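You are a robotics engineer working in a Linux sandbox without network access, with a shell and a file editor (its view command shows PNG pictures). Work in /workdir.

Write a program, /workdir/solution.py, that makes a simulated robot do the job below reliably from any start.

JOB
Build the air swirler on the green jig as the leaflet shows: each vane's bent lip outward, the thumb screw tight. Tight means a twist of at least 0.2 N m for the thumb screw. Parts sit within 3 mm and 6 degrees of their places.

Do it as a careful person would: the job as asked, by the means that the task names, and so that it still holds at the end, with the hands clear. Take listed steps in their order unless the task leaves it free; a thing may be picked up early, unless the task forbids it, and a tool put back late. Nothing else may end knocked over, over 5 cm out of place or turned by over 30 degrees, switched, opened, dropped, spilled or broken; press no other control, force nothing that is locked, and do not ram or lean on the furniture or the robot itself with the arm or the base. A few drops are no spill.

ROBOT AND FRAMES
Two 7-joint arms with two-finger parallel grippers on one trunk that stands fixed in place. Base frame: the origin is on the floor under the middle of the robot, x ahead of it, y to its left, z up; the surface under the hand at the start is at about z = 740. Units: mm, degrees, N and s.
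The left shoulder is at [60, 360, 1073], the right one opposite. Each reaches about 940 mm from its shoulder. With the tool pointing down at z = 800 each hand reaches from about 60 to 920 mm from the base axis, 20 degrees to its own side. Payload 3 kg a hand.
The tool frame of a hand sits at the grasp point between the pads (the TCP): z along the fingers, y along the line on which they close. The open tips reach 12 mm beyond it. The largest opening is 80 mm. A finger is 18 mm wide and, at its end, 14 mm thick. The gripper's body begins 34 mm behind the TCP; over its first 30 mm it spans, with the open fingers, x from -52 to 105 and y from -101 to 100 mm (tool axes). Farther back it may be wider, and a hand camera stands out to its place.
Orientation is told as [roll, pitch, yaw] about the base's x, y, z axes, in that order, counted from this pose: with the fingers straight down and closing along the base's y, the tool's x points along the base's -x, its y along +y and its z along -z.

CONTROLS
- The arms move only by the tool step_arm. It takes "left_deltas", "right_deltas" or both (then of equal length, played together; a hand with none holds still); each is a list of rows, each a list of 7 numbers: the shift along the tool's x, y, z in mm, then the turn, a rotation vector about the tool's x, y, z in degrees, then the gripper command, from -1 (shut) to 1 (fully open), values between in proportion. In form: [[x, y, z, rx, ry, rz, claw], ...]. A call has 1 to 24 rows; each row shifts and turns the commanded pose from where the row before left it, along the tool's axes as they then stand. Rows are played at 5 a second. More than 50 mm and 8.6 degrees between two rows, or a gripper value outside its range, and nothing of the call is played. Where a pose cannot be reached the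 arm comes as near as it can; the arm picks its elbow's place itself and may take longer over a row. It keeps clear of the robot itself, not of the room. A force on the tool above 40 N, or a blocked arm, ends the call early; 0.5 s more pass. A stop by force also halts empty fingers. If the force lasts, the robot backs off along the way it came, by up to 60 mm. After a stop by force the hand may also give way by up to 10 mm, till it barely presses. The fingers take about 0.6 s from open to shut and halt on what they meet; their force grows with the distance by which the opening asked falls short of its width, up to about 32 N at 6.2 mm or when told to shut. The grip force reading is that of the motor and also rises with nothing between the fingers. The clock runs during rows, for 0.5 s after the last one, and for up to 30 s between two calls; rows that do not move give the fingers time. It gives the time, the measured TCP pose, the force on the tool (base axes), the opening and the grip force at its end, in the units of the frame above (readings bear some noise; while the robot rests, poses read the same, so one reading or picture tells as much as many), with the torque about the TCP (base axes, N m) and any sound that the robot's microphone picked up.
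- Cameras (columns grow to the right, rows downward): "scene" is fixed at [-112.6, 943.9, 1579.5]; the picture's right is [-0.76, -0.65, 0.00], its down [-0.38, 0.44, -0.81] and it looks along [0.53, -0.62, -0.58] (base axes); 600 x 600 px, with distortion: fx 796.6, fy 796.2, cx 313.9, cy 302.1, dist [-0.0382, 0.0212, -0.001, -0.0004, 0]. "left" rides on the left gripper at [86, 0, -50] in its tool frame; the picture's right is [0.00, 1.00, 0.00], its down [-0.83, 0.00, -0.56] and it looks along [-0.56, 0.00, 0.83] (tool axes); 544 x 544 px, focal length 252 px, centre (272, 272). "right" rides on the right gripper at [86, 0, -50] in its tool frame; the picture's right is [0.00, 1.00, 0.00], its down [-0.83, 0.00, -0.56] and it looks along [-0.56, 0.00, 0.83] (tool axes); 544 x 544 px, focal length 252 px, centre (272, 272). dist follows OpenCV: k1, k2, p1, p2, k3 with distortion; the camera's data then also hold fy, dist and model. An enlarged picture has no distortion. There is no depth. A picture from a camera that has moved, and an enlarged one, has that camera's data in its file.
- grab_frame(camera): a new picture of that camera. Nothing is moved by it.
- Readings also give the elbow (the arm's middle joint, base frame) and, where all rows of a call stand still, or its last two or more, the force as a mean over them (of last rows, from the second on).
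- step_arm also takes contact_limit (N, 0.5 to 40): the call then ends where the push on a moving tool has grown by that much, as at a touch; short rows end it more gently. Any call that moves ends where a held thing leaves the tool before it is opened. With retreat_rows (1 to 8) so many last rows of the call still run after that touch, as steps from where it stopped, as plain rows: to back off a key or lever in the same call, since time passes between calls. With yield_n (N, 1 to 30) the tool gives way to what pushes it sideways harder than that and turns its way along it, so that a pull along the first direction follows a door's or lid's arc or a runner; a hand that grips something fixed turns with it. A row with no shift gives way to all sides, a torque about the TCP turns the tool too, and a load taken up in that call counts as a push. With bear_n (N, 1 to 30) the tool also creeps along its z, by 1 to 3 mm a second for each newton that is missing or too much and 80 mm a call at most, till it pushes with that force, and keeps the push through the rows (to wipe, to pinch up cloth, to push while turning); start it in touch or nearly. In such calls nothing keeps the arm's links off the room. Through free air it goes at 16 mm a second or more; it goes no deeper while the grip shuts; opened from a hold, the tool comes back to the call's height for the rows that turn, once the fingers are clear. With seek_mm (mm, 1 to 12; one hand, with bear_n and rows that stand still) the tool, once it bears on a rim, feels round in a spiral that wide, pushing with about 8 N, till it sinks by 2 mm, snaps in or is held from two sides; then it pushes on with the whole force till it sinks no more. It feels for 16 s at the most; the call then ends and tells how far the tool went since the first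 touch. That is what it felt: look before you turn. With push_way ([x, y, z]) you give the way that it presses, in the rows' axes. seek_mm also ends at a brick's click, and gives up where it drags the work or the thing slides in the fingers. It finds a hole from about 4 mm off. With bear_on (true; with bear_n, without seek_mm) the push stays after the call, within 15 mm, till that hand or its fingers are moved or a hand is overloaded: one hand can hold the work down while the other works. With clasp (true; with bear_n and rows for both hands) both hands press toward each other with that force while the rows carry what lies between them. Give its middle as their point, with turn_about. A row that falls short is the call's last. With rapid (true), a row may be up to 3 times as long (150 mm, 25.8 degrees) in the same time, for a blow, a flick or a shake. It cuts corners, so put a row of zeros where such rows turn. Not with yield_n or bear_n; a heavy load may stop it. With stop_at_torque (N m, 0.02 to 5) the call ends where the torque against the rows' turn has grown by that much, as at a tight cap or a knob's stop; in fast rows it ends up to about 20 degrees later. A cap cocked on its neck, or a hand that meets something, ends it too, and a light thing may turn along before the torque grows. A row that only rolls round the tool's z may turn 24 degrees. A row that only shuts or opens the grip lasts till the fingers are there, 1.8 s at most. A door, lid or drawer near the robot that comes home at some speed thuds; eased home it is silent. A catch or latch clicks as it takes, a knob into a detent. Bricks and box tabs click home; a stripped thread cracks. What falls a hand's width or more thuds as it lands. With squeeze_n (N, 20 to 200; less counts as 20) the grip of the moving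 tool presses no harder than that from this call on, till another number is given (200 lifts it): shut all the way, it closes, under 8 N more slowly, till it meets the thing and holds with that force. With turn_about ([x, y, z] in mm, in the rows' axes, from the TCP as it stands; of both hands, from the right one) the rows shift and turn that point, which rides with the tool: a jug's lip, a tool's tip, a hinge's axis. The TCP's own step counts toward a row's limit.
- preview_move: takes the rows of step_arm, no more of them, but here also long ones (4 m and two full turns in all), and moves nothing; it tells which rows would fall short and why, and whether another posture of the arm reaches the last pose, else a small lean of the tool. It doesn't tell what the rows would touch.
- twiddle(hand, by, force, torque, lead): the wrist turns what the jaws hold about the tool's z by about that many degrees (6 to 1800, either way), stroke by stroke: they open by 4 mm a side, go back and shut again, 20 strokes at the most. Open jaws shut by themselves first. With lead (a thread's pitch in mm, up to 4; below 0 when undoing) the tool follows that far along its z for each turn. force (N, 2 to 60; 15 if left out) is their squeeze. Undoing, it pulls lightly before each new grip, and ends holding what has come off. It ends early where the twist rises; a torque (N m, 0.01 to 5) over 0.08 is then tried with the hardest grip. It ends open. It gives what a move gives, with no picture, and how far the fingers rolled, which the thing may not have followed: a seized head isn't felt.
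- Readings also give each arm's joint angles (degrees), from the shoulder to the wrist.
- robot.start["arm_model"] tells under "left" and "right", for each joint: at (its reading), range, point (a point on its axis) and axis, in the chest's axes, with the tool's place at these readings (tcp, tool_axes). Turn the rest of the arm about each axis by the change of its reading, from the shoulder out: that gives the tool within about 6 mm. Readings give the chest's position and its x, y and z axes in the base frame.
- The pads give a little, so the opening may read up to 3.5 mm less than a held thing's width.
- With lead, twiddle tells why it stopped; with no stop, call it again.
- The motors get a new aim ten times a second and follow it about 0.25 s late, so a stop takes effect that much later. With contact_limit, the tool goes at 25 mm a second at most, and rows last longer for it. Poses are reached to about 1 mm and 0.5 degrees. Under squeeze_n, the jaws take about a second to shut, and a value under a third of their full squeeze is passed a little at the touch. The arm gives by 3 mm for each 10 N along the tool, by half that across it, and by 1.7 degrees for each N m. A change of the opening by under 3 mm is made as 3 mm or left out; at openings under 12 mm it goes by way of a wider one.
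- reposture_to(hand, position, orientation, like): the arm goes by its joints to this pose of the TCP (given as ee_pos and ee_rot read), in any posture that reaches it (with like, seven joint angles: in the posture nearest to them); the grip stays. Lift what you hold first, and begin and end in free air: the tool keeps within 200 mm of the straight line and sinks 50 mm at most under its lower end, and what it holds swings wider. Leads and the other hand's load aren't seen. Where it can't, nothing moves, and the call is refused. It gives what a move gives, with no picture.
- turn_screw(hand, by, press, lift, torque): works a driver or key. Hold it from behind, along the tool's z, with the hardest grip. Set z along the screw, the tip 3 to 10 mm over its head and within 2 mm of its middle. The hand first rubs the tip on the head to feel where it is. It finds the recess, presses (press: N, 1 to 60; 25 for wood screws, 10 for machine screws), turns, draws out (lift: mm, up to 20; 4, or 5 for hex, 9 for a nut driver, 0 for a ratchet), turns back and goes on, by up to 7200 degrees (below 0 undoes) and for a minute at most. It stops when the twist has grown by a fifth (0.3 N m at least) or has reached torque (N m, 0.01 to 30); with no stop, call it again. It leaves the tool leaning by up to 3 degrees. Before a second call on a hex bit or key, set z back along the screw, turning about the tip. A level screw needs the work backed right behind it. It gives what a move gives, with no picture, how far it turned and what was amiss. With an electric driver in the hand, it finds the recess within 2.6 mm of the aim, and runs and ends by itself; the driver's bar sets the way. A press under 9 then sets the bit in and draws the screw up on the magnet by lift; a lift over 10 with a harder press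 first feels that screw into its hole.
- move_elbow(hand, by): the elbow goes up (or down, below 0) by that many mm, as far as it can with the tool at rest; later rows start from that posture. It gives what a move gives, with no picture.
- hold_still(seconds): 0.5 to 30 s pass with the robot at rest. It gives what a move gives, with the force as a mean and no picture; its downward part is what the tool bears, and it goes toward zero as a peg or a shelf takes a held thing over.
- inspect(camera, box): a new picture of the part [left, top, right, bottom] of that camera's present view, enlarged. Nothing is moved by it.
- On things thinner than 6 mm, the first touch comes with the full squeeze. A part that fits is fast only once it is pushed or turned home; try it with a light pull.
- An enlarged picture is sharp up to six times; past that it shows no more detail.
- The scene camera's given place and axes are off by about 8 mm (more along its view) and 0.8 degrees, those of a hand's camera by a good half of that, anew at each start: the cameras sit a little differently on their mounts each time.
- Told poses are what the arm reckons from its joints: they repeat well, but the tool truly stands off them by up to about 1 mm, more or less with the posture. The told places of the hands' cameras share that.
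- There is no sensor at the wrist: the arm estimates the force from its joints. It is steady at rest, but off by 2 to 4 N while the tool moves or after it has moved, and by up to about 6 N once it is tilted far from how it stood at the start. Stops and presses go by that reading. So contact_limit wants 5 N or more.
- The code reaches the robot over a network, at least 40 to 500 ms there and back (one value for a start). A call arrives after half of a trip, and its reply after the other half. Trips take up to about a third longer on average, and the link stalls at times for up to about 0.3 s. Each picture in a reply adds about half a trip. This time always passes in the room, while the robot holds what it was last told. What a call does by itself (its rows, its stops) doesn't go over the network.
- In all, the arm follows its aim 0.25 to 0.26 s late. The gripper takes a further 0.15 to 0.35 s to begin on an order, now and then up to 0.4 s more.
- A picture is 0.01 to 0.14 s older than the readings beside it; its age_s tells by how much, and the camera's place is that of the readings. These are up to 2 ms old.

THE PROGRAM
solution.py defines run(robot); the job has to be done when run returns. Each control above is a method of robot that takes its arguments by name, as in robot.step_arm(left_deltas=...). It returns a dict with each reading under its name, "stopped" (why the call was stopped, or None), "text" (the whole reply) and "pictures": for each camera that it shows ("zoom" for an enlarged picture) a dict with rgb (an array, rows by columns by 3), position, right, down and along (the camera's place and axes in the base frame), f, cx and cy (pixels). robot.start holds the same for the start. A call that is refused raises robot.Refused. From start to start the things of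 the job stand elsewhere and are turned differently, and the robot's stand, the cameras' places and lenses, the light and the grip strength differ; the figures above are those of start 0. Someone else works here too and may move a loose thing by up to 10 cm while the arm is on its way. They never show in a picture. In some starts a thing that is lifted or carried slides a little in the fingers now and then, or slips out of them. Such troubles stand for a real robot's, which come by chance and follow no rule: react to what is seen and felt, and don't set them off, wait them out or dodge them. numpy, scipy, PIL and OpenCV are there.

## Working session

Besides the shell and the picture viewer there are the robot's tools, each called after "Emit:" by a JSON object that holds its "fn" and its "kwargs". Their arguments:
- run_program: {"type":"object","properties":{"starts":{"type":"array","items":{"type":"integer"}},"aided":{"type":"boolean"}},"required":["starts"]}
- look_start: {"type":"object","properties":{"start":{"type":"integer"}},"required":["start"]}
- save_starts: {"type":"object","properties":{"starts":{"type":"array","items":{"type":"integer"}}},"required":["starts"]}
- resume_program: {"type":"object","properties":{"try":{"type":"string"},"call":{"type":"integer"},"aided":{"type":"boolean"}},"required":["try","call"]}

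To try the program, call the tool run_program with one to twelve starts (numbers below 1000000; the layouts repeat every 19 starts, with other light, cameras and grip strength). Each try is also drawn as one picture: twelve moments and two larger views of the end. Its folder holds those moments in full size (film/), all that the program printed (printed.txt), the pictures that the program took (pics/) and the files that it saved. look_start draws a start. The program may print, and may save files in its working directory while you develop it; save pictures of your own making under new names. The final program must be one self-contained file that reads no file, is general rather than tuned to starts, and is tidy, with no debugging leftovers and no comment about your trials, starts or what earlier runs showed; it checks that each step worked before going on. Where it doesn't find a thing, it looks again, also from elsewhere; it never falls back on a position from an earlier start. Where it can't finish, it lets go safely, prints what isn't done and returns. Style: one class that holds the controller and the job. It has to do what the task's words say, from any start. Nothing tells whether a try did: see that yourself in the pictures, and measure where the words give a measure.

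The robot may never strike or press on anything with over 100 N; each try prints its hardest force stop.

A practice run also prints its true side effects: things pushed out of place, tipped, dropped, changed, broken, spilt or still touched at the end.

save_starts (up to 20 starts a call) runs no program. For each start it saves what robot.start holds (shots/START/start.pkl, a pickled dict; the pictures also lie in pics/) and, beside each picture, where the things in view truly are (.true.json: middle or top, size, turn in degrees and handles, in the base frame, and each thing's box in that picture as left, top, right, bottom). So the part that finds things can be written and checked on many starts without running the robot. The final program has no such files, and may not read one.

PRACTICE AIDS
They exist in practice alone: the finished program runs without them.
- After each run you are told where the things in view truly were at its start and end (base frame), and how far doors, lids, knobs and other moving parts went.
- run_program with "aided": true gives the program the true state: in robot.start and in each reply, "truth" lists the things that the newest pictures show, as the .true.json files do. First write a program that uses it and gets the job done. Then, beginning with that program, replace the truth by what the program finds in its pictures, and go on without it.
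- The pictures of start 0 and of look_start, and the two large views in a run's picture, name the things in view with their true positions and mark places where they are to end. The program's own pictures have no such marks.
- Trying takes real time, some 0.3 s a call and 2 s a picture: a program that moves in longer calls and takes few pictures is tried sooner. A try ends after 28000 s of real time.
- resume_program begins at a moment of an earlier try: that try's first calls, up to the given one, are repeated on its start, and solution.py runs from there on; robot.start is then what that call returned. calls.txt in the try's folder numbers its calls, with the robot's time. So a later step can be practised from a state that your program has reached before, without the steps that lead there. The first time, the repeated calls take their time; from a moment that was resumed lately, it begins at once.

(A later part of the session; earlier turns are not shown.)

```bash
cd /workdir; sed -n 1,560p solution.py
```

```text
"""Builds the air swirler on the green jig: back plate, six vanes, shroud plate, flame cone, thumb screw.

Poses are 4 x 4 matrices in the base frame; lengths are in mm and angles in degrees.
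"""
import collections
import functools
import itertools
import math
import re
from types import SimpleNamespace

import cv2
import numpy as np
from scipy import ndimage
from scipy.sparse.csgraph import shortest_path
from scipy.spatial import ConvexHull
from scipy.spatial.transform import Rotation

HANDS = ("left", "right")
OTHER = {"left": "right", "right": "left"}
inv = np.linalg.inv
norm = np.linalg.norm


def shift(x=0.0, y=0.0, z=0.0):
    pose = np.eye(4)
    pose[:3, 3] = x, y, z
    return pose


def turn(x=0.0, y=0.0, z=0.0):
    """The pose that turns by a rotation vector."""
    pose = np.eye(4)
    pose[:3, :3] = cv2.Rodrigues(np.radians([float(x), float(y), float(z)]))[0]
    return pose


def frame(x_axis, y_axis, z_axis, origin):
    pose = np.eye(4)
    pose[:3] = np.column_stack([x_axis, y_axis, z_axis, origin])
    return pose


def placed(pose, points):
    return np.asarray(points, float) @ pose[:3, :3].T + pose[:3, 3]


def unit(vectors):
    vectors = np.asarray(vectors, float)
    return vectors / np.maximum(norm(vectors, axis=-1, keepdims=True), 1e-9)


def rotation_vector(pose):
    return Rotation.from_matrix(pose[:3, :3]).as_rotvec(degrees=True)


def heading(pose):
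    return math.degrees(math.atan2(pose[1, 0], pose[0, 0]))


def angle_between(first, second):
    return math.degrees(math.acos(np.clip(np.dot(first, second), -1, 1)))


def lean(tool):
    return angle_between(tool[:3, 2], [0, 0, -1])


def tilt_and_yaw(pose):
    """A tool's orientation as a yaw of the pose that points down, and the level rotation vector that follows it."""
    axis = np.cross([0, 0, -1], pose[:3, 2])
    tilt = unit(axis) * math.degrees(math.atan2(norm(axis), -pose[2, 2]))
    return tilt, heading(turn(*-tilt) @ pose @ inv(DOWN))


def wrapped(angle, period=360.0):
    return (angle + period / 2) % period - period / 2


UPPER_ARM, FOREARM, WRIST_OFFSET, WRIST_TO_TOOL, STRAIGHT_ELBOW = 326.6, 392.7, 88.0, 207.0, 26.8
DOWN = turn(y=180)
MOUNT = frame([0, 1, 0], [-0.8265, 0, -0.5629], [-0.5629, 0, 0.8265], [86, 0, -50.2])


# -------------------------------------------------------------------- shapes
# An edge sample is a row of: point, direction along the edge, direction toward its brighter side (zero: either).

def line(start, end, count, brighter=(0, 0, 0)):
    start, end = np.array(start, float), np.array(end, float)
    points = start + (end - start) * ((np.arange(count) + 0.5) / count)[:, None]
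    return np.hstack([points, np.tile([*unit(end - start), *brighter], (count, 1))])


def ring(radius, z, count):
    angles = (np.arange(count) + 0.5) * 2 * np.pi / count
    return np.column_stack([radius * np.cos(angles), radius * np.sin(angles), np.full(count, float(z))])


def circle(radius, z, count, inside):
    """Edge samples round a disc that is brighter (inside 1) or darker (-1) than its surroundings."""
    out = ring(1.0, 0.0, count)
    return np.hstack([ring(radius, z, count), np.cross([0, 0, 1], out), -inside * out])


def oblong(length, width, z, counts, inside):
    x, y = length / 2, width / 2
    return np.vstack([line([0.4 - x, side * y, z], [x - 0.4, side * y, z], counts[0], [0, -side * inside, 0])
                      for side in (-1, 1)]
                     + [line([side * x, 0.6 - y, z], [side * x, y - 0.6, z], counts[1], [-side * inside, 0, 0])
                        for side in (-1, 1)])


def carried(pose, edges):
    return np.hstack([placed(pose, edges[:, :3]), edges[:, 3:6] @ pose[:3, :3].T, edges[:, 6:] @ pose[:3, :3].T])


def sixfold(*edges):
    return np.vstack([carried(turn(z=60 * k), np.vstack(edges)) for k in range(6)])


def corners(xs, ys, zs):
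    return np.stack(np.meshgrid(xs, ys, zs, indexing="ij"), -1).reshape(-1, 3).astype(float)


def solid(*points):
    """The convex hull of points: its planes, and its edges with the two faces that meet there."""
    hull = ConvexHull(np.vstack(points))
    ends, faces = [], []
    for i, j in np.ndindex(hull.neighbors.shape):
        k = hull.neighbors[i, j]
        if i < k and hull.equations[i, :3] @ hull.equations[k, :3] < 0.9999:
            ends.append(hull.points[np.delete(hull.simplices[i], j)])
            faces.append(hull.equations[[i, k]])
    return SimpleNamespace(planes=np.unique(hull.equations.round(4), axis=0), ends=np.array(ends),
                           faces=np.array(faces), points=hull.points[hull.vertices],
                           triangles=hull.points[hull.simplices], normals=hull.equations[:, :3])


def lathed(*profile, at=np.eye(4), sides=36):
    return solid(*[placed(at, ring(radius, z, sides)) for radius, z in profile])


def distance(part, points):
    """About how far points lie outside a solid."""
    return (points @ part.planes[:, :3].T + part.planes[:, 3]).max(1)


def along_edges(ends, spacing):
    """Points spaced along straight edges, and the edges' directions there."""
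    ways = ends[:, 1] - ends[:, 0]
    counts = np.maximum(1, np.round(norm(ways, axis=1) / spacing)).astype(int)
    index = np.repeat(np.arange(len(counts)), counts)
    shares = (np.arange(len(index)) - np.repeat(np.cumsum(counts) - counts, counts) + 0.5) / counts[index]
    return ends[index, 0] + ways[index] * shares[:, None], unit(ways[index])


def skin(solids, spacing):
    """Points spread over the surfaces of solids."""
    found = []
    for part in solids:
        grid = corners(*[np.linspace(low, high, math.ceil((high - low) / spacing) + 1)
                         for low, high in zip(part.points.min(0), part.points.max(0))])
        depth = distance(part, grid)
        found += [part.points, grid[(depth < 0.02) & (depth > -0.6 * spacing)]]
        if len(part.ends) < 40:
            found.append(along_edges(part.ends, spacing)[0])
    return np.vstack(found)


def facets(solids, count):
    """Points spread evenly over the free surface of solids, and their normals, each as long as its share of area."""
    triangles = np.vstack([part.triangles for part in solids])
    normals = np.vstack([part.normals for part in solids])
    areas = np.cumsum(norm(np.cross(triangles[:, 1] - triangles[:, 0], triangles[:, 2] - triangles[:, 0]), axis=1)) / 2
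    shares = (np.arange(count) + 0.5) / count * areas[-1]
    index = np.searchsorted(areas, shares)
    before = np.r_[0, areas][index]
    far, side = np.sqrt((shares - before) / (areas[index] - before)), np.arange(count) * 0.618034 % 1
    points = np.einsum("nk,nkd->nd", np.column_stack([1 - far, far * side, far * (1 - side)]), triangles[index])
    free = np.all([distance(part, points + 0.2 * normals[index]) > 0 for part in solids], axis=0)
    return points[free], normals[index][free] * areas[-1] / count


def creases(solids, spacing):
    """Edge samples along the edges of solids, except where they join."""
    found = []
    for part in solids:
        points, along = along_edges(part.ends, spacing)
        free = np.all([distance(other, points) > 0.25 for other in solids if other is not part], axis=0)
        found.append(np.hstack([points, along, 0 * along])[free])
    return np.vstack(found)


def shape(solids, *marks, tint="light", outline=None, axis=None, grain=6.0):
    """A thing's solids and the edges that show on it.

    Its outline counts too if that is told as brighter (1) or either (0); a round thing has an axis.
    """
    points = skin(solids, grain)
    middle = (points.min(0) + points.max(0)) / 2
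    return SimpleNamespace(solids=solids, marks=np.vstack([np.zeros((0, 9)), *marks]), tint=tint, outline=outline,
                           axis=axis, points=points, middle=middle, radius=norm(points - middle, axis=1).max())


def crosses(solids, starts, ends, slack=0.0):
    """Which of the straight lines pass through one of the solids, grown by slack."""
    hit = np.zeros(len(starts), bool)
    for part in solids:
        depth = starts @ part.planes[:, :3].T + part.planes[:, 3] - slack
        rate = (ends - starts) @ part.planes[:, :3].T
        share = -depth / np.where(np.abs(rate) < 1e-9, 1e-9, rate)
        enter = np.where(rate < -1e-9, share, 0).max(1)
        leave = np.where(rate >= -1e-9, share, 1).min(1)
        hit |= np.maximum(enter, 0) < np.minimum(leave, 1)
    return hit


def outline_edges(model, eye):
    """Edge samples along the outline of a shape as it is seen from a point."""
    found = []
    for part in model.solids:
        front = part.faces[..., :3] @ eye + part.faces[..., 3] > 0
        points, along = along_edges(part.ends[front[:, 0] != front[:, 1]], 1.5)
        out = unit(np.cross(along, points - eye))
        out *= np.sign(np.sum(out * (points - part.points.mean(0)), axis=1))[:, None]
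        free = ~crosses(model.solids, eye + 3 * (points + 0.5 * out - eye), eye)
        found.append(np.hstack([points, along, -model.outline * out])[free])
    return np.vstack(found)


# -------------------------------------------------------------------- the things
# Each has its origin under its middle, but a vane at the root of its lower tab, with x toward the lip,
# and the screw in the middle of its head, with x toward the tip.

TABLE = 740.0
PLATE_SLOTS = [turn(z=18 + 60 * k) @ shift(41.28, 0, 10) @ turn(z=52) for k in range(6)]
COMB_SLOTS = [shift(36.1 * (k - 2.5), 0, 11) @ turn(z=90) for k in range(6)]
VANE_SOLIDS = [
    solid(corners([-14.85, 12.3], [-1.5, 1.5], [0, 35.6])),
    solid(placed(shift(12.26) @ turn(z=32.1), corners([0, 11.1], [-1.5, 1.5], [0, 35.6]))),
    solid(corners([-5.05, 5.05], [-1.5, 1.5], [35.6, 40.7]), corners([-3.9, 3.9], [-0.45, 0.45], [43.0])),
    solid(corners([-10, 10], [-1.5, 1.5], [-6.1, 0]), corners([-9.2, 9.2], [-0.7, 0.7], [-7.4]))]
TO_TIP = turn(y=90)
MODELS = {
    "jig": shape(
        [solid(corners([-70.4, 70.4], [-75.5, 75.5], [0, 9.3]), corners([-67.9, 67.9], [-73, 73], [11.9])),
         *[lathed((3.5, 12), (3.5, 19), (2.15, 21.4), at=shift(y=y), sides=12) for y in (-56.3, 56.3)]],
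        *[carried(shift(x, y), circle(4.49, 12.25, 16, 1)) for x in (-61.3, 61.3) for y in (-66.33, 66.33)],
        *[carried(shift(y=y), circle(2.15, 21.43, 8, 1)) for y in (-56.3, 56.3)],
        oblong(140.76, 150.94, 9.3, (10, 10), 0), grain=15),
    "back plate": shape(
        [lathed((65.5, 0), (65.5, 10)), lathed((13.1, 10), (13.1, 46.5)), lathed((9, 46), (9, 62), (7.2, 65.5))],
        circle(65.5, 10, 90, 1), circle(4.31, 63.8, 12, -1),
        sixfold(carried(shift(56.39), circle(3.95, 10, 14, -1)),
                carried(PLATE_SLOTS[0], oblong(21.0, 3.68, 0, (5, 1), -1))), grain=8),
    "shroud plate": shape(
        [lathed((65.45, 0), (65.45, 2.3)), lathed((15, 2.3), (15, 14))],
        circle(65.45, 2.3, 90, 1), circle(9.55, 12.17, 20, -1),
        sixfold(carried(turn(z=2.04) @ shift(24.15), circle(5.39, 2.3, 12, -1)),
                carried(PLATE_SLOTS[0], oblong(12.86, 5.03, -7.7, (4, 2), -1))), grain=8),
    "comb": shape([solid(corners([-108.4, 108.4], [-26.25, 26.25], [0, 11]))],
                  oblong(216.8, 52.5, 11, (45, 16), 1), grain=12),
    "vane": shape(VANE_SOLIDS, creases(VANE_SOLIDS, 1.0), grain=4),
    "flame cone": shape([lathed((14.6, 5), (24.13, 11.9), (24.13, 21.15)), lathed((14.6, 0), (14.6, 5.1))],
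                        circle(24.13, 21.15, 60, 0), circle(22, 21.15, 50, 0), outline=0, axis=2),
    "thumb screw": shape(
        [lathed((13.2, -6.5), (14, -5.7), (14, 5.2), (13.2, 6), at=TO_TIP), lathed((7.8, 5.9), (7.8, 15.4), at=TO_TIP),
         lathed((3.8, 15), (3.8, 35.5), (2.3, 37.6), at=TO_TIP)],
        carried(TO_TIP, circle(14, -5.7, 50, 1)), tint="warm", outline=1, axis=0),
    "swirler": shape([lathed((68, 12), (68, 64)), lathed((26, 64), (26, 96))], grain=12),
    "block": shape([solid(corners([-22, 22], [-22, 22], [0, 29]))], oblong(44, 44, 29, (14, 14), 1), grain=12),
    "leaflet": shape(
        [solid(corners([0, 193], [-210, 210], [0]), corners([0], [-210, 210], [4]),
               corners([193], [-210, 210], [268]))],
        line([0, -205, 4], [0, 205, 4], 60, [1, 0, 1]),
        *[line([0, y, 4], [58, y, 83], 14, [0, -y, 0]) for y in (-210, 210)], grain=60)}


@functools.lru_cache(maxsize=64)
def gripper(opening):
    """The hand in the tool frame, at an opening."""
    half = opening / 2
    fingers = []
    for side in (-1, 1):
        def band(x, inner, outer, z):
            return corners([-x, x], [side * (half + inner), side * (half + outer)], [z])
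        fingers += [solid(band(9.2, 0, 14.5, -6), band(9.2, 0, 14.5, 9.5), band(7, 0, 14.5, 12)),
                    solid(band(9.2, 8, 15, -6), band(12, 17, 27, -24), band(12, 17, 28, -36))]
    body = [solid(corners([-30, 30], [-102, 102], [-100, -33])), solid(corners([-54, 90], [-24, 24], [-100, -70])),
            solid(corners([-54, -25], [-24, 24], [-70, -43])),
            solid(placed(MOUNT, corners([-25, 25], [-23, 23], [-27, 1]))), lathed((52, -280), (52, -100), sides=12)]
    model = shape(fingers + body, grain=40)
    model.points = np.vstack([skin(fingers, 3.0), skin(body[:4], 9.0), skin(body[4:], 25.0)])
    model.in_view = shape(fingers + body[:1], grain=40)
    return model


def finger_marks(opening):
    """The edges that show on the fingers, in the frame in which the hand's camera is told to sit."""
    marks = []
    for side in (-1, 1):
        def edge(start, end, count, brighter):
            start, end = [(x, side * (opening / 2 + y), z) for x, y, z in (start, end)]
            return line(start, end, count, np.multiply(brighter, [1, side, 1]))
        marks += [edge((9.23, 9.43, -4), (9.23, 9.43, 7.5), 12, (0, 1, 0)),
                  edge((7.15, 2, 10.65), (7.15, 8, 10.65), 5, (0, 0, 1)),
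                  edge((7.15, 10.6, 10.65), (7.15, 13.2, 10.65), 3, (0, 0, -1)),
                  edge((9.13, 14.45, -4), (9.13, 14.37, 7.5), 10, (0, -1, 0)),
                  edge((-7, 8.03, -6.64), (7, 8.03, -6.64), 10, (0, 1, 0)),
                  edge((-8.7, 1.5, -6.04), (-8.7, 7, -6.04), 6, (-1, 0, 0)),
                  edge((9.83, 16.84, -9), (9.83, 22.79, -18), 8, (0, -1, 0)),
                  edge((-9.01, 8.95, -8), (-9.01, 13.2, -16), 8, (0, 1, 0))]
    marks = carried(inv(MOUNT), np.vstack(marks))
    return SimpleNamespace(solids=[], marks=marks, tint="light", outline=None, axis=None)


def grips(point, spins, tilts, width, opening, floor=-math.inf, within=np.eye(4), dip=0.0, cost=0.0):
    """Ways to hold a thing: the tool's poses in its frame, with the pads' middle at a point or raised off a floor.

    The point and the floor are told within a frame on the thing. With a dip the fingers feel their way further down.
    """
    found = []
    for spin, tilt in itertools.product(spins, tilts):
        pose = shift(*point) @ turn(z=spin) @ DOWN @ turn(y=tilt) @ shift(z=-3.25)
        lowest = placed(pose, [[-7, 0, 12], [7, 0, 12], [-9.2, 0, 9.5], [9.2, 0, 9.5]])[:, 2].min()
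        found.append(SimpleNamespace(pose=within @ shift(z=max(0.0, floor - lowest)) @ pose, width=width,
                                     opening=opening, dip=dip, cost=cost))
    return found


def edge_grips(lying, places):
    """Ways to pinch a vane that lies in this pose by its edges, at places along the x axis."""
    points, found = placed(lying, MODELS["vane"].points), []
    for x in places:
        across, floor = points[np.abs(points[:, 0] - x) < 8, 1], points[:, 2].min()
        found += grips((x, (across.min() + across.max()) / 2, floor), (0, 180), (0, 12, -12, 24, -24, 36, -36),
                       np.ptp(across), round(np.ptp(across) + 7), floor + 2.4, inv(lying), dip=7)
    return found


VANES = [f"vane {k + 1}" for k in range(6)]
ALL_ROUND = range(0, 360, 15)
LEANS = (0, 15, -15, 22, -22, 30, -30, 37, 45)
LIP_UP, LIP_DOWN = shift(z=1.5) @ turn(x=90), shift(z=3.8) @ turn(x=-90) @ turn(z=-9)
UPSIDE_DOWN = shift(z=21.15) @ turn(x=180)

# The grips by which the parts go into their seats, and those by which the screw is turned.
GRIPS = {
    "back plate": grips((0, 0, 35.8), ALL_ROUND, (0, 10, -10, 20, -20, 30), 26.2, 46),
    "shroud plate": grips((0, 0, 12), ALL_ROUND, (0, 10, -10, 20), 30, 48, floor=3.9),
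    "flame cone": grips((0, 0, 16.5), ALL_ROUND, LEANS, 48.3, 64),
    "thumb screw": grips((0, 0, 0), (180,), (45, 55), 28, 42),
    **dict.fromkeys(VANES, [
        grip for spin, way in ((0, 1), (180, -1))
        for tilts, x, z in (((-16,), 2, 35), ((-8,), 0.3, 32), ((-32, -24, 0, 8, 16, 24, 32, 40), -1.5, 29.5))
        for grip in grips((x, 0, z), [spin], np.multiply(way, tilts), 3, 15)])}
TURNING_GRIPS = grips((0, 0, 4.5), ALL_ROUND, (0,), 28, 42)

# The grips for parts that lie awkwardly, and the poses in which parts rest on the table.
LOOSE_GRIPS = {
    "back plate": GRIPS["back plate"],
    "shroud plate": GRIPS["shroud plate"],
    "flame cone": (GRIPS["flame cone"] + grips((0, 0, 18), np.arange(0, 360, 5), (34, 38, 42), 48.3, 60)
                   + grips((0, 0, 5), ALL_ROUND, LEANS + (-45,), 48.3, 60, 2.4, inv(UPSIDE_DOWN))),
    "thumb screw": [grip for roll in range(0, 360, 30) for grip in (
        grips((0, 0, 0), (0, 180), LEANS, 28, 40, within=turn(x=roll))
        + grips((15.5, 0, 0), (90, 270), (0, 15, -15), 44, 58, within=turn(x=roll))
        + grips((7.5, 0, 0), (0,), (45,), 28, 40, within=turn(x=roll))
        + grips((7.5, 0, 0), (180,), (-45,), 28, 40, within=turn(x=roll)))]
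    + grips((0, 0, 1), (12, -12, 24, -24, 168, -168, 156, -156), LEANS, 30.4, 44, cost=25)
    + grips((15.5, 0, 0), (90, 270), LEANS[3:], 44, 58),
    **dict.fromkeys(VANES, [grip for lying in (LIP_UP, LIP_DOWN) for grip in (
        edge_grips(turn(z=90 * np.sign(lying[2, 1])) @ lying, (6, 12, 18, 28)) + edge_grips(lying, (0, 20.5)))])}
RESTS = {
    "back plate": [np.eye(4)], "shroud plate": [np.eye(4)], "flame cone": [np.eye(4), UPSIDE_DOWN],
    "thumb screw": [shift(z=13.7) @ turn(x=roll) for roll in range(0, 360, 30)],
    **dict.fromkeys(VANES, [LIP_UP, LIP_DOWN])}

# Where a part goes: what it sits on and its possible poses there; and from how high that guides it.
SEATS = {
    "back plate": [("jig", shift(z=12) @ turn(z=30 + 60 * k)) for k in range(6)],
    "shroud plate": [("back plate", shift(z=47.3) @ turn(z=60 * k)) for k in range(6)],
    "flame cone": [("shroud plate", shift(z=13.7) @ turn(z=spin)) for spin in ALL_ROUND],
    "thumb screw": [("flame cone", shift(z=36.2) @ turn(z=spin) @ TO_TIP) for spin in ALL_ROUND],
    **dict.fromkeys(VANES, [("comb", slot @ turn(z=spin)) for slot in COMB_SLOTS for spin in (0, 180)]
                    + [("back plate", slot) for slot in PLATE_SLOTS])}
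ENTRY = {"back plate": 9.5, "shroud plate": 18.2, "flame cone": 4.5, "thumb screw": 14.5, **dict.fromkeys(VANES, 7.4)}
SWAYS = [shift(z=-5) @ turn(x=angle) @ shift(z=5) for angle in (0, 4, -4)]
THREAD_LEAD, THREAD_TRAVEL = 1.25, 7.7
TWIST, TIGHT = 0.35, 0.25
MOST_STEPS, MOST_REPEATS = 200, 8

STANDOFF = shift(z=-75)
HIGH = 1050.0
PARKED = {"left": shift(700, 380, HIGH) @ DOWN, "right": shift(700, -380, HIGH) @ DOWN}
OUT_OF_SIGHT = shift(z=-500)
LOOKOUTS = [(hand, shift(x, y, HIGH) @ DOWN) for hand, x, y in (
    ("left", 520, 380), ("left", 720, 380), ("left", 720, 110), ("left", 520, 110),
    ("right", 520, -330), ("right", 720, -330), ("right", 720, -90), ("right", 520, -90))]
MORE_LOOKOUTS = [(hand, shift(x, side * y, HIGH) @ turn(z=side * yaw) @ DOWN)
                 for x, y, yaw in ((400, 240, 0), (780, 230, 0), (620, 0, 60), (620, 420, -70), (620, 520, 0))
                 for hand, side in (("left", 1), ("right", -1))]
VIEWPOINTS = [shift(x, y, 205) @ turn(y=-pitch) @ DOWN for x, y, pitch in (
    (-70, 0, 0), (0, 140, 0), (70, 0, 0), (0, -140, 0), (-70, 130, 0), (-70, -130, 0), (20, 0, 20), (0, 140, 20),
    (0, -140, 20), (-140, 0, 20), (-110, 150, 20), (-110, -150, 20))]


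# -------------------------------------------------------------------- fitting shapes to pictures

def project(view, points):
    local = placed(inv(view.camera), points)
    return local[..., :2] / np.maximum(local[..., 2:], 5.0) * view.f + view.centre


def sampled(image, pixels):
    return cv2.remap(image, pixels.astype("f4"), None, cv2.INTER_LINEAR).reshape(*pixels.shape[:2], -1)


def seen_edges(view, model, pose, around=()):
    """The edge samples of a shape that neither it nor the (shape, pose) pairs around it hide, in the base frame."""
    eye = view.camera[:3, 3]
    own_eye = placed(inv(pose), eye)
    edges = model.marks if model.outline is None else np.vstack([model.marks, outline_edges(model, own_eye)])
    lifted = edges[:, :3] + 0.6 * unit(own_eye - edges[:, :3])
    edges = carried(pose, edges[~crosses(model.solids, lifted, own_eye, -0.05)])
    pixels = project(view, edges[:, :3])
    edges = edges[np.all((pixels > 3) & (pixels < len(view.rgb) - 4), axis=1)]
    edges = edges[norm(np.cross(edges[:, 3:6], unit(edges[:, :3] - eye)), axis=1) > 0.25]
    for other, where in around:
        edges = edges[~crosses(other.solids, placed(inv(where), edges[:, :3]), placed(inv(where), eye), 0.6)]
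    return edges


def pictured(view, edges):
    """Each edge sample's pixel, the way across the edge there, and whether it gets brighter (1) that way."""
    pixels = project(view, edges[:, :3])
    across = unit(project(view, edges[:, :3] + 0.2 * edges[:, 3:6]) - pixels) @ np.array([[0, 1], [-1, 0]])
    brighter = project(view, edges[:, :3] + 0.2 * unit(edges[:, 6:])) - pixels
    return pixels, across, np.sign(np.sum(brighter * across, axis=1).round(6))


def contrast(view, tint, blur, pixels, across, side):
    """The height of the step in the picture at pixels (tries by samples), counted the way that it should go."""
    blur = 1.25 ** round(math.log(max(blur, 1.25), 1.25))
    if (tint, blur) not in view.cache:
        image = view.rgb.astype("f4")
        if tint == "warm":
            image = 70 * np.log((image[..., 1:2] + 8) / (image[..., ::2] + 8))
        image = cv2.GaussianBlur(image, (0, 0), blur) * np.float32(math.hypot(blur, 1.2) * 2.5 / 8)
        view.cache[tint, blur] = cv2.Sobel(image, -1, 1, 0), cv2.Sobel(image, -1, 0, 1)
    steps = sum(sampled(slope, pixels) * across[:, [axis]] for axis, slope in enumerate(view.cache[tint, blur]))
    if tint == "warm":
        return (side[:, None] * steps).max(-1)
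    return np.where(side == 0, np.sqrt(np.mean(steps ** 2, -1)), side * steps.mean(-1))


def pixel_size(view, points):
    return np.median(placed(inv(view.camera), points)[:, 2]) / view.f


def agreement(view, model, edges, moves, step):
    """How well edge samples lie on edges of the picture after each of the moves, from -1 to 1."""
    _, across, side = pictured(view, edges)
    blur = 0.4 * step / pixel_size(view, edges[:, :3])
    steps = contrast(view, model.tint, blur, project(view, edges[:, :3] + moves[:, None]), across, side)
    return np.mean(steps / (np.abs(steps) + 15), axis=1)


def sweep(view, model, pose, plane, span, swing, step, around=()):
    """The best of the poses that are shifted along the plane's x and y and turned about its z."""
    grid = step * np.arange(-math.ceil(span / step), math.ceil(span / step) + 1)
    moves = corners(grid, grid, [0]) @ plane[:3, :3].T
    turns = math.ceil(math.radians(swing) * model.radius / step)
    best, best_score = pose, -1.0
    for angle in np.linspace(-swing, swing, 2 * turns + 1) if turns else [0]:
        turned = plane @ turn(z=angle) @ inv(plane) @ pose
        edges = seen_edges(view, model, turned, around)
        if len(edges) >= 12:
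            scores = agreement(view, model, edges, moves, step)
            if scores.max() > best_score:
                best, best_score = shift(*moves[scores.argmax()]) @ turned, scores.max()
    return best


def match_edges(view, model, edges, reach):
    """For each sample: whether the picture has an edge within reach, and the normal of the plane that holds it."""
    pixels, across, side = pictured(view, edges)
    reach = max(reach / pixel_size(view, edges[:, :3]), 2.5)
    offsets = np.linspace(-1.2 * reach, 1.2 * reach, 33)
    steps = contrast(view, model.tint, reach / 7, pixels + offsets[:, None, None] * across, across, side)
    peak = (steps[1:-1] >= steps[:-2]) & (steps[1:-1] >= steps[2:]) & (steps[1:-1] > 6)
    weighed = np.sqrt(np.abs(steps[1:-1])) * np.exp(-0.5 * (offsets[1:-1, None] / reach) ** 2)
    best = np.where(peak, weighed, 0).argmax(0)
    before, top, after = [steps[best + i, np.arange(len(edges))] for i in range(3)]
    fraction = np.clip(0.5 * (before - after) / np.minimum(before - 2 * top + after, -1e-6), -1, 1)
    found = pixels + (offsets[best + 1] + fraction * (offsets[1] - offsets[0]))[:, None] * across
    depth = -np.sum(across * (found - view.centre), axis=1) / view.f
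    return peak.any(0), unit(np.column_stack([across, depth])) @ view.camera[:3, :3].T


def refine(sights, pose, spread, reaches=(2, 1.4, 1, 0.7, 0.5, 0.4), around=(), axes=np.eye(4)):
    """Fits a pose to (view, shape) pairs, letting it go by about spread along and about the axes of a frame.

    Gives the pose and the share of the edge samples that then lie on edges of the pictures.
    """
    scaled = np.kron(np.eye(2), axes[:3, :3].T @ pose[:3, :3]) / np.reshape(spread, (6, 1))
    start, change, weight, hits = pose, np.zeros(6), scaled.T @ scaled, np.zeros(0, bool)
    axis = sights[0][1].axis
    if axis is not None:
        weight[3 + axis, 3 + axis] += 1e4
    for reach in reaches:
        matrix, pull, hits = weight, -weight @ change, np.zeros(0, bool)
        for view, model in sights:
            edges = seen_edges(view, model, pose, around)
            if len(edges) < 12:
                continue
            found, normals = match_edges(view, model, edges, reach)
            misses = np.sum(normals * (edges[:, :3] - view.camera[:3, 3]), axis=1)
            normals = normals @ pose[:3, :3]
            slopes = np.hstack([normals, np.radians(np.cross(placed(inv(pose), edges[:, :3]), normals))])
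            pixel = pixel_size(view, edges[:, :3])
            trust = found / (1 + (misses / max(reach / 2, pixel)) ** 2) ** 2 / max(0.3, reach / 3, pixel) ** 2
            matrix = matrix + slopes.T @ (slopes * trust[:, None])
            pull = pull - slopes.T @ (trust * misses)
            hits = np.r_[hits, found & (np.abs(misses) < max(0.3, pixel))]
        change = change + np.linalg.solve(matrix, pull)
        pose = start @ shift(*change[:3]) @ turn(*change[3:])
    return pose, hits.sum() / max(len(hits), 30)


def find_mount(views):
    """Where a hand's camera sits in the tool frame, from its pictures of the fingers; and how well that fits."""
    sights = [(SimpleNamespace(**{**vars(view), "camera": np.eye(4)}), finger_marks(view.opening)) for view in views]
    across = np.arange(-10, 10.1, 1.0)
    moves = corners(across, across, np.arange(-26, 26.1, 2.0))
    scores = sum(agreement(view, model, model.marks, moves, 1.0) for view, model in sights)
    pose, quality = refine(sights, shift(*moves[scores.argmax()]), [4, 4, 8, 0.4, 0.4, 0.4],
                           (1.2, 1, 0.8, 0.6, 0.4, 0.3, 0.3))
    return MOUNT @ inv(pose), quality


# -------------------------------------------------------------------- searching the table

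CELL = 2.0
CELLS = corners(np.arange(260, 1120, CELL), np.arange(-660, 800, CELL), [TABLE + 6]).reshape(430, -1, 3)


def colours(rgb, seen=True):
    """Masks of the kinds of colour in an image, told against the table's."""
    red, green, blue = np.log(rgb + 8).transpose(2, 0, 1)
    redness, warmth = red - green, green - blue
    table = seen & (redness > 0.16) & (warmth < 0.45)
    if table.sum() > 500:
        redness, warmth = redness - np.median(redness[table]), warmth - np.median(warmth[table])
    kinds = {"blue": warmth < -0.5, "green": (redness < -0.6) & (warmth > -0.1),
             "orange": (redness > 0.15) & (warmth > 0.22), "yellow": (redness < 0.3) & (warmth > 0.45),
             "grey": (redness < -0.15) & (redness > -0.6) & (np.abs(warmth) < 0.4),
             "bare": (np.abs(redness) < 0.15) & (np.abs(warmth) < 0.2)}
    return {kind: mask & seen for kind, mask in kinds.items()}
```

```bash
cd /workdir; sed -n 560,1010p solution.py
```

```text
def colour_map(view):
    """The kinds of colour that the cells of the table have in a wide picture."""
    pixels = project(view, CELLS)
    size = len(view.rgb)
    seen = np.all((pixels > 1) & (pixels < [size - 2, 0.62 * size]), axis=-1)
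    return colours(sampled(cv2.GaussianBlur(view.rgb.astype("f4"), (0, 0), 0.8), pixels), seen)


def share_in(mask, region):
    """For each cell, the share of a region about it that the mask fills."""
    return cv2.filter2D(mask.astype("f4"), -1, region / region.sum(), borderType=cv2.BORDER_CONSTANT)


def blots(mask, ground, length, width=None, yaws=(0,), least=0.5):
    """Poses where a disc or an oblong of that size fills the mask with ground about it, the best first."""
    half = math.ceil((length * 0.75 + 24) / CELL)
    offsets = CELL * corners(*[np.arange(-half, half + 1)] * 2, [0])
    scores = []
    for yaw in yaws:
        local = placed(turn(z=-yaw), offsets).reshape(2 * half + 1, -1, 3)[..., :2]
        out = (np.abs(local) - [length / 2, width / 2]).max(-1) if width else norm(local, axis=-1) - length / 2
        scores.append(share_in(mask, out < -1) * share_in(ground, (out > 6) & (out < 22)))
    best, which = np.max(scores, axis=0), np.argmax(scores, axis=0)
    found = []
    while best.max() > least and len(found) < 3:
        cell = np.unravel_index(best.argmax(), best.shape)
        found.append(shift(*CELLS[cell][:2], TABLE) @ turn(z=yaws[which[cell]]))
        best[norm(CELLS - CELLS[cell], axis=-1) < max(40, 0.6 * length)] = 0
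    return found


def patches(mask, least_area):
    """The cells of each connected part of a mask that is at least that large."""
    labels, count = ndimage.label(ndimage.binary_opening(mask, iterations=3))
    sizes = np.bincount(labels.ravel()) * CELL ** 2
    return [CELLS[labels == k] for k in range(1, count + 1) if sizes[k] >= least_area]


def slab(cells, height):
    """The smallest box on the table that holds cells."""
    rim = cv2.boxPoints(cv2.minAreaRect(cells[:, :2].astype("f4")))
    return solid([[*corner, z] for corner in rim for z in (TABLE, TABLE + height)])


def leaflet_guesses(mask):
    """The pose where a long straight edge has bare table before it and the pale sheet behind it."""
    offsets = CELL * corners(np.arange(-60, 61), np.arange(-110, 111), [0])
    yaws, scores = np.arange(-28, 29, 2), []
    for yaw in yaws:
        x, y, _ = placed(turn(z=-yaw), offsets).reshape(121, -1, 3).transpose(2, 0, 1)
        strip = (np.abs(x) < 14) & (np.abs(y) < 210)
        scores.append(share_in(mask["grey"], strip & (x > 0)) * share_in(mask["bare"], strip & (x < 0)))
    best = np.max(scores, axis=0)
    cell = np.unravel_index(best.argmax(), best.shape)
    pose = shift(*CELLS[cell][:2], TABLE) @ turn(z=yaws[np.argmax(scores, axis=0)[cell]])
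    return [pose] if best.max() > 0.6 else []


def guesses(name, mask):
    """Rough poses at which a thing may stand, from a colour map."""
    ground = mask["bare"] | mask["green"]
    if name == "leaflet":
        return leaflet_guesses(mask)
    if name == "jig":
        return blots(mask["green"], mask["bare"], 141, 151, np.arange(-90, 90, 10))
    if name == "comb":
        return blots(mask["grey"], ground, 217, 60, np.arange(0, 180, 7.5))
    if name == "block":
        return blots(mask["grey"], ground, 58)
    if name == "flame cone":
        return blots(mask["orange"], ground, 48, least=0.3)
    if name == "thumb screw":
        return [pose @ shift(z=13.7) for pose in blots(mask["yellow"], ground, 30, least=0.22)]
    return blots(mask["grey"], ground, 131, least=0.62)


# -------------------------------------------------------------------- things in any pose

COLOURS = {"flame cone": "orange", "thumb screw": "yellow"}


def covered(view, solids, margin=0):
    """The mask of the pixels that (solid, pose) pairs cover."""
    mask = np.zeros(view.rgb.shape[:2], "u1")
    for part, pose in solids:
        points = placed(pose, part.points)
        if placed(inv(view.camera), points)[:, 2].max() > 20:
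            pixels = np.clip(project(view, points), -4000, 4000)
            cv2.fillConvexPoly(mask, cv2.convexHull(np.round(16 * pixels).astype("i4")), 1, shift=4)
    return cv2.dilate(mask, np.ones((2 * margin + 1,) * 2, "u1")) > 0


def facing(view, part):
    """The mask of the pixels whose rays meet a solid."""
    size = len(view.rgb)
    rays = unit(corners(range(size), range(size), [view.f]) - [*view.centre, 0])
    return crosses([part], placed(view.camera, 2000 * rays), view.camera[:3, 3]).reshape(size, size).T


def solids_of(things, flat):
    """The (solid, pose) pairs of those things that are flat grounds for a part to lie on, or else of the others."""
    return [(part, pose) for model, pose in things for part in model.solids if model is not MODELS["jig"]
            and flat == (model.radius > 65 and np.ptp(placed(pose, part.points)[:, 2]) < 13)]


def evidence(view, name, things, margin=2):
    """For each pixel: 1 if it has a part's colour, -1 if not, and 0 where the known things leave that open."""
    rgb = cv2.GaussianBlur(view.rgb.astype("f4"), (0, 0), 1.2)
    like = colours(rgb)[COLOURS.get(name, "grey")]
    brightness, warmth = rgb.mean(-1), np.log((rgb[..., 0] + 8) / (rgb[..., 2] + 8))
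    hidden = covered(view, solids_of(things, flat=False), margin)
    image = np.where(like, 1, -1).astype("f4")
    if name in COLOURS:
        large = covered(view, solids_of([thing for thing in things if thing[0].radius > 112], flat=False), 8)
        return image * ~large * (like | ~hidden)
    for ground in solids_of(things, flat=True):
        ground = covered(view, [ground], 3) & like & ~hidden
        if name in VANES and ground.sum() > 200:
            level = np.percentile(brightness[ground], 80)
            dark = (0.63 - brightness[ground] / level) * 7
            cool = (np.median(warmth[ground & (brightness >= level)]) + 0.05 - warmth[ground]) * 20
            image[ground] = np.clip(np.clip(cool, dark - 1.3, dark), -1, 1)
        else:
            image[ground] = 0
    return image * ~hidden


def edge_gaps(view):
    """For six directions, one under the other: how many pixels away an edge that no known thing explains runs so.

    Where known things hide the table this is not a number.
    """
    grey = 96 * np.log(cv2.GaussianBlur(view.rgb, (0, 0), 1.0).mean(-1) + 20)
    slopes = [cv2.Sobel(grey, -1, *axis).astype("i2") for axis in ((1, 0), (0, 1))]
    hidden = covered(view, solids_of(view.around, flat=False), 2)
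    edges = cv2.Canny(*slopes, 22, 45, L2gradient=True) * (view.on_table & ~hidden)
    for model, pose in view.around:
        marks = seen_edges(view, model, pose) if model.radius > 65 else np.zeros((0, 9))
        ends = project(view, marks[:, None, :3] + [[-2.5], [2.5]] * marks[:, None, 3:6])
        cv2.polylines(edges, list(np.round(ends).astype("i4")), False, 0, 5)
    along = np.degrees(np.arctan2(slopes[1], slopes[0])) + 90
    others = [(edges == 0) | (np.abs(wrapped(along - 30 * k, 180)) > 22) for k in range(6)]
    return np.vstack([np.where(hidden, np.nan, cv2.distanceTransform(mask.astype("u1"), cv2.DIST_L2, 3))
                      for mask in others])


def height_map(things):
    """For each cell of the table, the height of the known thing that stands there."""
    heights = np.full(CELLS.shape[:2], TABLE, "f4")
    solids = [placed(pose, part.points) for model, pose in things for part in model.solids]
    for points in sorted(solids, key=lambda points: points[:, 2].max()):
        if points[:, 2].min() < TABLE + 80:
            cells = np.round((points - CELLS[0, 0])[:, 1::-1] / CELL).astype("i4")
            cv2.fillConvexPoly(heights, cv2.convexHull(cells), points[:, 2].max())
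    return cv2.erode(heights, np.ones((2, 2)))


def buried(heights, points):
    """Which of the points (tries by samples) lie under the tops of a height map."""
    return sampled(heights, (points - CELLS[0, 0])[..., 1::-1] / CELL)[..., 0] > points[..., 2] + 1.5


def in_poses(poses, points):
    return points @ poses[:, :3, :3].transpose(0, 2, 1) + poses[:, None, :3, 3]


def cover(view, image, skin_points, normals, poses):
    """For each pose, the image summed over the area that a surface then shows to the camera."""
    points = in_poses(poses, skin_points)
    facing_eye = np.sum(normals @ poses[:, :3, :3].transpose(0, 2, 1) * unit(view.camera[:3, 3] - points), axis=-1)
    return np.sum(np.maximum(0, facing_eye) * sampled(image, project(view, points))[..., 0], axis=1)


def traced(view, images, edges, poses):
    """For each pose, the mean over edge samples of that one of six stacked images that goes with their direction."""
    pixels, ahead = [project(view, in_poses(poses, edges[:, :3] + step * edges[:, 3:6])) for step in (0, 1)]
    direction = np.round(np.arctan2(*(ahead - pixels).T[::-1]).T * 6 / np.pi) % 6
    pixels = np.clip(pixels, 0, len(view.rgb) - 1)
    pixels[..., 1] += direction * len(view.rgb)
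    return sampled(images, pixels)[..., 0].mean(1)


def poses_from(rotations, origins):
    poses = np.tile(np.eye(4), (len(origins), 1, 1))
    poses[:, :3, :3], poses[:, :3, 3] = rotations.as_matrix(), origins
    return poses


def rough_poses(views, name, model, centre, radius):
    """Poses near a point in which a part best explains the colours and edges of several views, the best first."""
    images = [evidence(view, name, view.around) * view.on_table for view in views]
    sizes = [pixel_size(view, [centre]) for view in views]
    gaps = [edge_gaps(view) * size for view, size in zip(views, sizes)]
    heights = height_map(views[0].around)

    def blurred(blur):
        return [cv2.GaussianBlur(image, (0, 0), blur * model.radius / size) for image, size in zip(images, sizes)]

    across = np.arange(-radius, radius + 1, 6.0)
    grid = corners(centre[0] + across, centre[1] + across, TABLE + np.arange(3, 100, 6.0)).reshape(len(across), -1, 3)
    votes = sum(sampled(image, project(view, grid))[..., 0] for view, image in zip(views, blurred(0.25)))
    votes[buried(heights, grid)] = -math.inf
    spots = []
    for _ in range(3):
        spots.append(grid.reshape(-1, 3)[votes.argmax()])
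        votes[norm(grid - spots[-1], axis=-1) < 1.2 * model.radius] = -math.inf
    points, normals = facets(model.solids, 320)
    points, normals = points - model.middle, 4 * normals / norm(normals, axis=1).sum()
    edges = carried(shift(*-model.middle), model.marks[::max(1, len(model.marks) // 90)])
    turns = np.vstack([(Rotation.from_euler("z", yaw, degrees=True) * Rotation.create_group("O")).as_quat()
                       for yaw in (0, 45)])
    poses = poses_from(Rotation.from_quat(np.tile(turns, (3, 1))), np.repeat(spots, len(turns), axis=0))
    random, far = np.random.default_rng(0), np.mean([norm(centre - view.camera[:3, 3]) for view in views])
    for keep, size, rounds in ((144, 0.16, 6), (60, 0.1, 12), (24, 0.05, 14), (12, 0.025, 10)):
        soft, poses, step = blurred(max(0.04, size / 2)), poses[:keep], size * model.radius
        near = [np.nan_to_num(np.exp(-(gap / step) ** 2) - 0.3).astype("f4") for gap in gaps]
        for _ in range(rounds):
            moves = random.normal(size=(len(poses) * 10, 6)) * (np.arange(len(poses) * 10) % 10 / 9)[:, None]
            tries = np.repeat(poses, 10, axis=0) @ poses_from(Rotation.from_rotvec(1.6 * size * moves[:, 3:]),
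                                                              step * moves[:, :3])
            scores = -2 * len(views) * buried(heights, in_poses(tries, points[::3])).mean(1)
            for view, image, lines in zip(views, soft, near):
                scale = (far / norm(tries[:, :3, 3] - view.camera[:3, 3], axis=1)) ** 2
                scores += scale * cover(view, image, points, normals, tries)
                if name != "thumb screw":
                    scores += 1.5 * traced(view, lines, edges, tries)
            scores = scores.reshape(-1, 10)
            poses = tries[np.arange(len(poses)) * 10 + scores.argmax(1)][np.argsort(-scores.max(1))]
    return poses @ shift(*-model.middle)


def mismatch(model, first, second):
    """How far apart two poses of a thing are, in mm and in degrees."""
    error = inv(first) @ second
    if model.axis is None:
        return norm(error[:3, 3]), norm(rotation_vector(error))
    return norm(error[:3, 3]), angle_between(error[:3, model.axis], np.eye(3)[model.axis])


def rested(name, pose, things, angle, reach):
    """The nearest pose in which a part rests squarely on the table or on a thing, if one is that near; else None."""
    model = MODELS["vane" if name in VANES else name]
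    if name == "thumb screw":
        pose = pose @ turn(x=math.degrees(math.atan2(-pose[2, 1], pose[2, 2])))
    middle, found = placed(pose, model.middle), [(1.0, None)]
    tops = [(placed(where, other.solids[0].points)[:, 2].max(), other.solids[0], where) for other, where in things]
    floors = [TABLE] + [top for top, part, where in tops
                        if distance(part, placed(inv(where), [[*middle[:2], top - 1]]))[0] < 0]
    for rest, floor in itertools.product(RESTS[name], floors):
        level = pose @ inv(rest)
        resting = turn(z=heading(level)) @ rest
        way = middle - placed(resting, model.middle)
        found.append((max(abs(way[2] - floor) / reach, angle_between(level[:3, 2], [0, 0, 1]) / angle),
                      shift(*way[:2], floor) @ resting))
    return min(found, key=lambda option: option[0])[1]


def best_pose(views, name, model, centre, radius, hints=()):
    """The pose, however turned, in which several views show a thing near a point; and how well it fits them."""
    around, sights, starts = views[0].around, [(view, model) for view in views], list(hints)
    rough = rough_poses(views, name, model, centre, radius)
    for pose in rough:
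        if all(sum(mismatch(model, pose, other)) > 7 for other in starts):
            starts.append(pose)
    if name in VANES:
        middle = shift(3.8, 2, 17.8)
        starts += [rough[0] @ middle @ turn(*flip) @ inv(middle) for flip in 180 * np.eye(3)]

    def judged(pose):
        points = placed(pose, model.points)
        depths = [distance(part, placed(inv(where), points)) for other, where in around for part in other.solids]
        inside = np.mean(np.min([points[:, 2] - TABLE, *depths], axis=0) < -2)
        fits = [refine([(view, model)], pose, [0.5] * 3 + [0.2] * 3, (0.8, 0.5, 0.4), view.around) for view in views]
        return (1 - 2 * inside) * np.mean([quality for _, quality in fits])

    found = []
    for pose in starts:
        if "plate" in name:
            pose = pose if pose[2, 2] > 0 else pose @ turn(x=180)
            spun = [refine(sights, pose @ turn(z=spin), [8] * 6, (5, 3, 2, 1), around) for spin in range(0, 60, 10)]
            pose, _ = max(spun, key=lambda fit: fit[1])
        pose, _ = refine(sights, pose, [4, 4, 4, 8, 8, 8], (3, 2.5, 2, 1.4, 1, 0.7, 0.5, 0.4), around)
        found.append((pose, judged(pose)))
        pose = rested(name, pose, around, *((30, 10) if name in VANES else (90, 40)))
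        if pose is not None:
            pose, _ = refine(sights, pose, [4, 4, 0.05, 0.05, 0.05, 8], (3, 2, 1.4, 1, 0.7, 0.5), around)
            found.append((pose, judged(pose) + 0.05))
    return max(found, key=lambda fit: fit[1])


class SwirlerJob:
    """The controller of both arms and the job that they do."""

    def __init__(self, robot):
        self.robot = robot
        self.reading = dict(robot.start)
        self.claw = {hand: 1.0 for hand in HANDS}
        self.aim = {hand: self.tool(hand) for hand in HANDS}
        self.arm = {hand: self.read_arm_model(hand) for hand in HANDS}
        self.lens = robot.start["pictures"]
        self.mount = {hand: MOUNT for hand in HANDS}
        self.models = {**MODELS, **{name: MODELS["vane"] for name in VANES}}
        self.place = {}
        self.ever = {kind: np.zeros(CELLS.shape[:2], bool) for kind in ("bare", "blue", "yellow")}
        self.table = None
        self.grip = {}
        self.lost = {}
        self.misses = collections.Counter()
        self.checked = set()

    # ---------------------------------------------------------------- kinematics

    def read_arm_model(self, hand):
        model = self.robot.start["arm_model"][hand]
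        chest = frame(*self.robot.start["chest axes"], self.robot.start["chest position"])
        return SimpleNamespace(
            at=np.array(model["at"]), limits=np.array(model["range"]), points=placed(chest, model["point"]),
            axes=unit(np.array(model["axis"]) @ chest[:3, :3].T),
            tool=chest @ frame(*unit(model["tool_axes"]), model["tcp"]),
            side=1.0 if hand == "left" else -1.0)

    def forward(self, hand, joints):
        """The tool's pose at these joint angles, and its Jacobian per degree."""
        arm = self.arm[hand]
        rot, offset = np.eye(3), np.zeros(3)
        axes, points = np.empty((7, 3)), np.empty((7, 3))
        for i, angle in enumerate(np.radians(joints - arm.at)):
            axes[i], points[i] = rot @ arm.axes[i], rot @ arm.points[i] + offset
            rot = rot @ cv2.Rodrigues(arm.axes[i] * angle)[0]
            offset = points[i] - rot @ arm.points[i]
        pose = frame(*rot.T, offset) @ arm.tool
        return pose, np.vstack([np.radians(np.cross(axes, pose[:3, 3] - points).T), axes.T])

    def rough_posture(self, hand, pose):
        """A first guess at the joint angles for a pose, and at the mm of reach left over."""
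        arm = self.arm[hand]
        wrist = placed(pose, [0, 0, -WRIST_TO_TOOL]) - arm.points[0]
        azimuth = math.degrees(math.atan2(wrist[1], wrist[0]))
        middle = arm.limits[6].mean()
        roll = middle + wrapped(arm.side * (tilt_and_yaw(pose)[1] - azimuth) - middle)
        return (np.array([-arm.side * azimuth, 35, 0, 90, 0, 55, roll]),
                UPPER_ARM + FOREARM - math.hypot(norm(wrist[:2]) - WRIST_OFFSET, wrist[2]))

    def strain(self, hand, pose):
        """How awkward a pose is for the arm; infinite if it is plainly out of reach."""
        joints, spare = self.rough_posture(hand, pose)
        if spare < -15 or lean(pose) > 62:
            return math.inf
        roll = joints[6] - self.arm[hand].limits[6].mean()
        return 0.3 * max(0.0, 35 - spare) + (roll / 55) ** 2 + 0.25 * lean(pose)

    def posture(self, hand, pose):
        """The elbow-up joint angles for a pose and the mm of reach left over; no angles if it is out of reach."""
        arm = self.arm[hand]
        joints, spare = self.rough_posture(hand, pose)
        if spare < -25:
            return None, spare
        free, upright = [0, 1, 3, 4, 5, 6], joints.copy()
        for _ in range(25):
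            now, jacobian = self.forward(hand, joints)
            error = np.r_[pose[:3, 3] - now[:3, 3], np.degrees(cv2.Rodrigues(pose[:3, :3] @ now[:3, :3].T)[0][:, 0])]
            if norm(error) < 0.3:
                break
            step = np.linalg.lstsq(jacobian[:, free], error, rcond=1e-4)[0]
            joints[free] += step * min(1.0, 25 / np.abs(step).max())
            joints[3] = max(joints[3], 28.0)
        else:
            return None, min(spare, -1.0)
        bend = math.radians(joints[3] - STRAIGHT_ELBOW)
        spare = UPPER_ARM + FOREARM - math.hypot(UPPER_ARM + FOREARM * math.cos(bend), FOREARM * math.sin(bend))
        inside = np.all(([joints, upright] > arm.limits[:, 0] + 6) & ([joints, upright] < arm.limits[:, 1] - 6))
        return (joints if inside and joints[5] > 10 and abs(joints[4]) < 100 else None), spare

    def reaches(self, hand, pose, spare=3.0):
        """Whether the arm reaches a pose, with the hand keeping out of the unseen room beyond the table's ends."""
        across, ends = placed(pose, gripper(80).points)[:, 1], self.table.points[:, 1]
        if across.min() < ends.min() - 18 or across.max() > ends.max() + 18:
            return False
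        joints, left_over = self.posture(hand, pose)
        return joints is not None and left_over >= spare

    # ---------------------------------------------------------------- controls

    def call(self, control, **arguments):
        reply = getattr(self.robot, control)(**arguments)
        if "time_s" in reply:
            self.reading = reply
        return reply

    def tool(self, hand):
        pose = shift(*self.reading[hand + "_ee_pos"])
        pose[:3, :3] = Rotation.from_euler("xyz", self.reading[hand + "_ee_rot"], degrees=True).as_matrix()
        return pose @ DOWN

    def opening(self, hand):
        return self.reading[hand + "_opening"]

    def force(self, hand):
        return np.array(self.reading.get(hand + "_mean force", self.reading[hand + "_ft_force"]))

    def path(self, hand, start, goal, stride, swing):
        """Poses along the straight line, with the wrist rolling the way that its joint range allows."""
        (first_tilt, first_yaw), (last_tilt, last_yaw) = tilt_and_yaw(start), tilt_and_yaw(goal)
        first, last = self.rough_posture(hand, start)[0], self.rough_posture(hand, goal)[0]
        roll = wrapped(last_yaw - first_yaw)
        if abs(roll) > 15:
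            wrist = self.reading[hand + "_joint angles"][6]
            wrist += wrapped(first[6] - wrist)
            roll += 360 * round((self.arm[hand].side * (last[6] - wrist - last[0] + first[0]) - roll) / 360)
        way = goal[:3, 3] - start[:3, 3]
        tilt = norm(last_tilt - first_tilt)
        swept = math.hypot(tilt, roll) if lean(start) + lean(goal) < 10 else tilt + abs(roll)
        count = max(1, math.ceil(max(norm(way) / stride, swept / swing)))
        return [shift(*start[:3, 3] + way * share) @ turn(*first_tilt + (last_tilt - first_tilt) * share)
                @ turn(z=first_yaw + roll * share) @ DOWN for share in np.arange(1, count + 1) / count]

    def play(self, hand, poses, **options):
        """Plays the poses as rows; False if the call was stopped or fell short."""
        rows, last = [], self.aim[hand]
        for pose in poses:
            step = inv(last) @ pose
            rows.append([*map(float, step[:3, 3]), *map(float, rotation_vector(step)), self.claw[hand]])
            last = pose
        for i in range(0, len(rows), 24):
            reply = self.call("step_arm", **{hand + "_deltas": rows[i:i + 24]}, **options)
            if reply["stopped"] or "out of reach" in reply["text"]:
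                self.aim[hand] = self.tool(hand)
                return False
        self.aim[hand] = last
        return True

    def move(self, hand, *goals, stride=45.0, swing=8.0, rest=2, **options):
        poses, start = [], self.aim[hand]
        for goal in goals:
            poses += self.path(hand, start, goal, stride, swing)
            start = goal
        return self.play(hand, poses + [start] * rest, **options)

    def set_opening(self, hand, opening, rest=1, **options):
        self.claw[hand] = float(np.clip(opening / 40 - 1, -1, 1))
        return self.play(hand, [self.aim[hand]] * (1 + rest), **options)

    # ---------------------------------------------------------------- pictures

    def as_view(self, picture, hand):
        tool = self.tool(hand)
        return SimpleNamespace(
            rgb=np.asarray(picture["rgb"]), f=picture["f"], centre=np.array([picture["cx"], picture["cy"]]) - 0.5,
            hand=hand, tool=tool, camera=tool @ self.mount[hand], opening=self.opening(hand), cache={})
```

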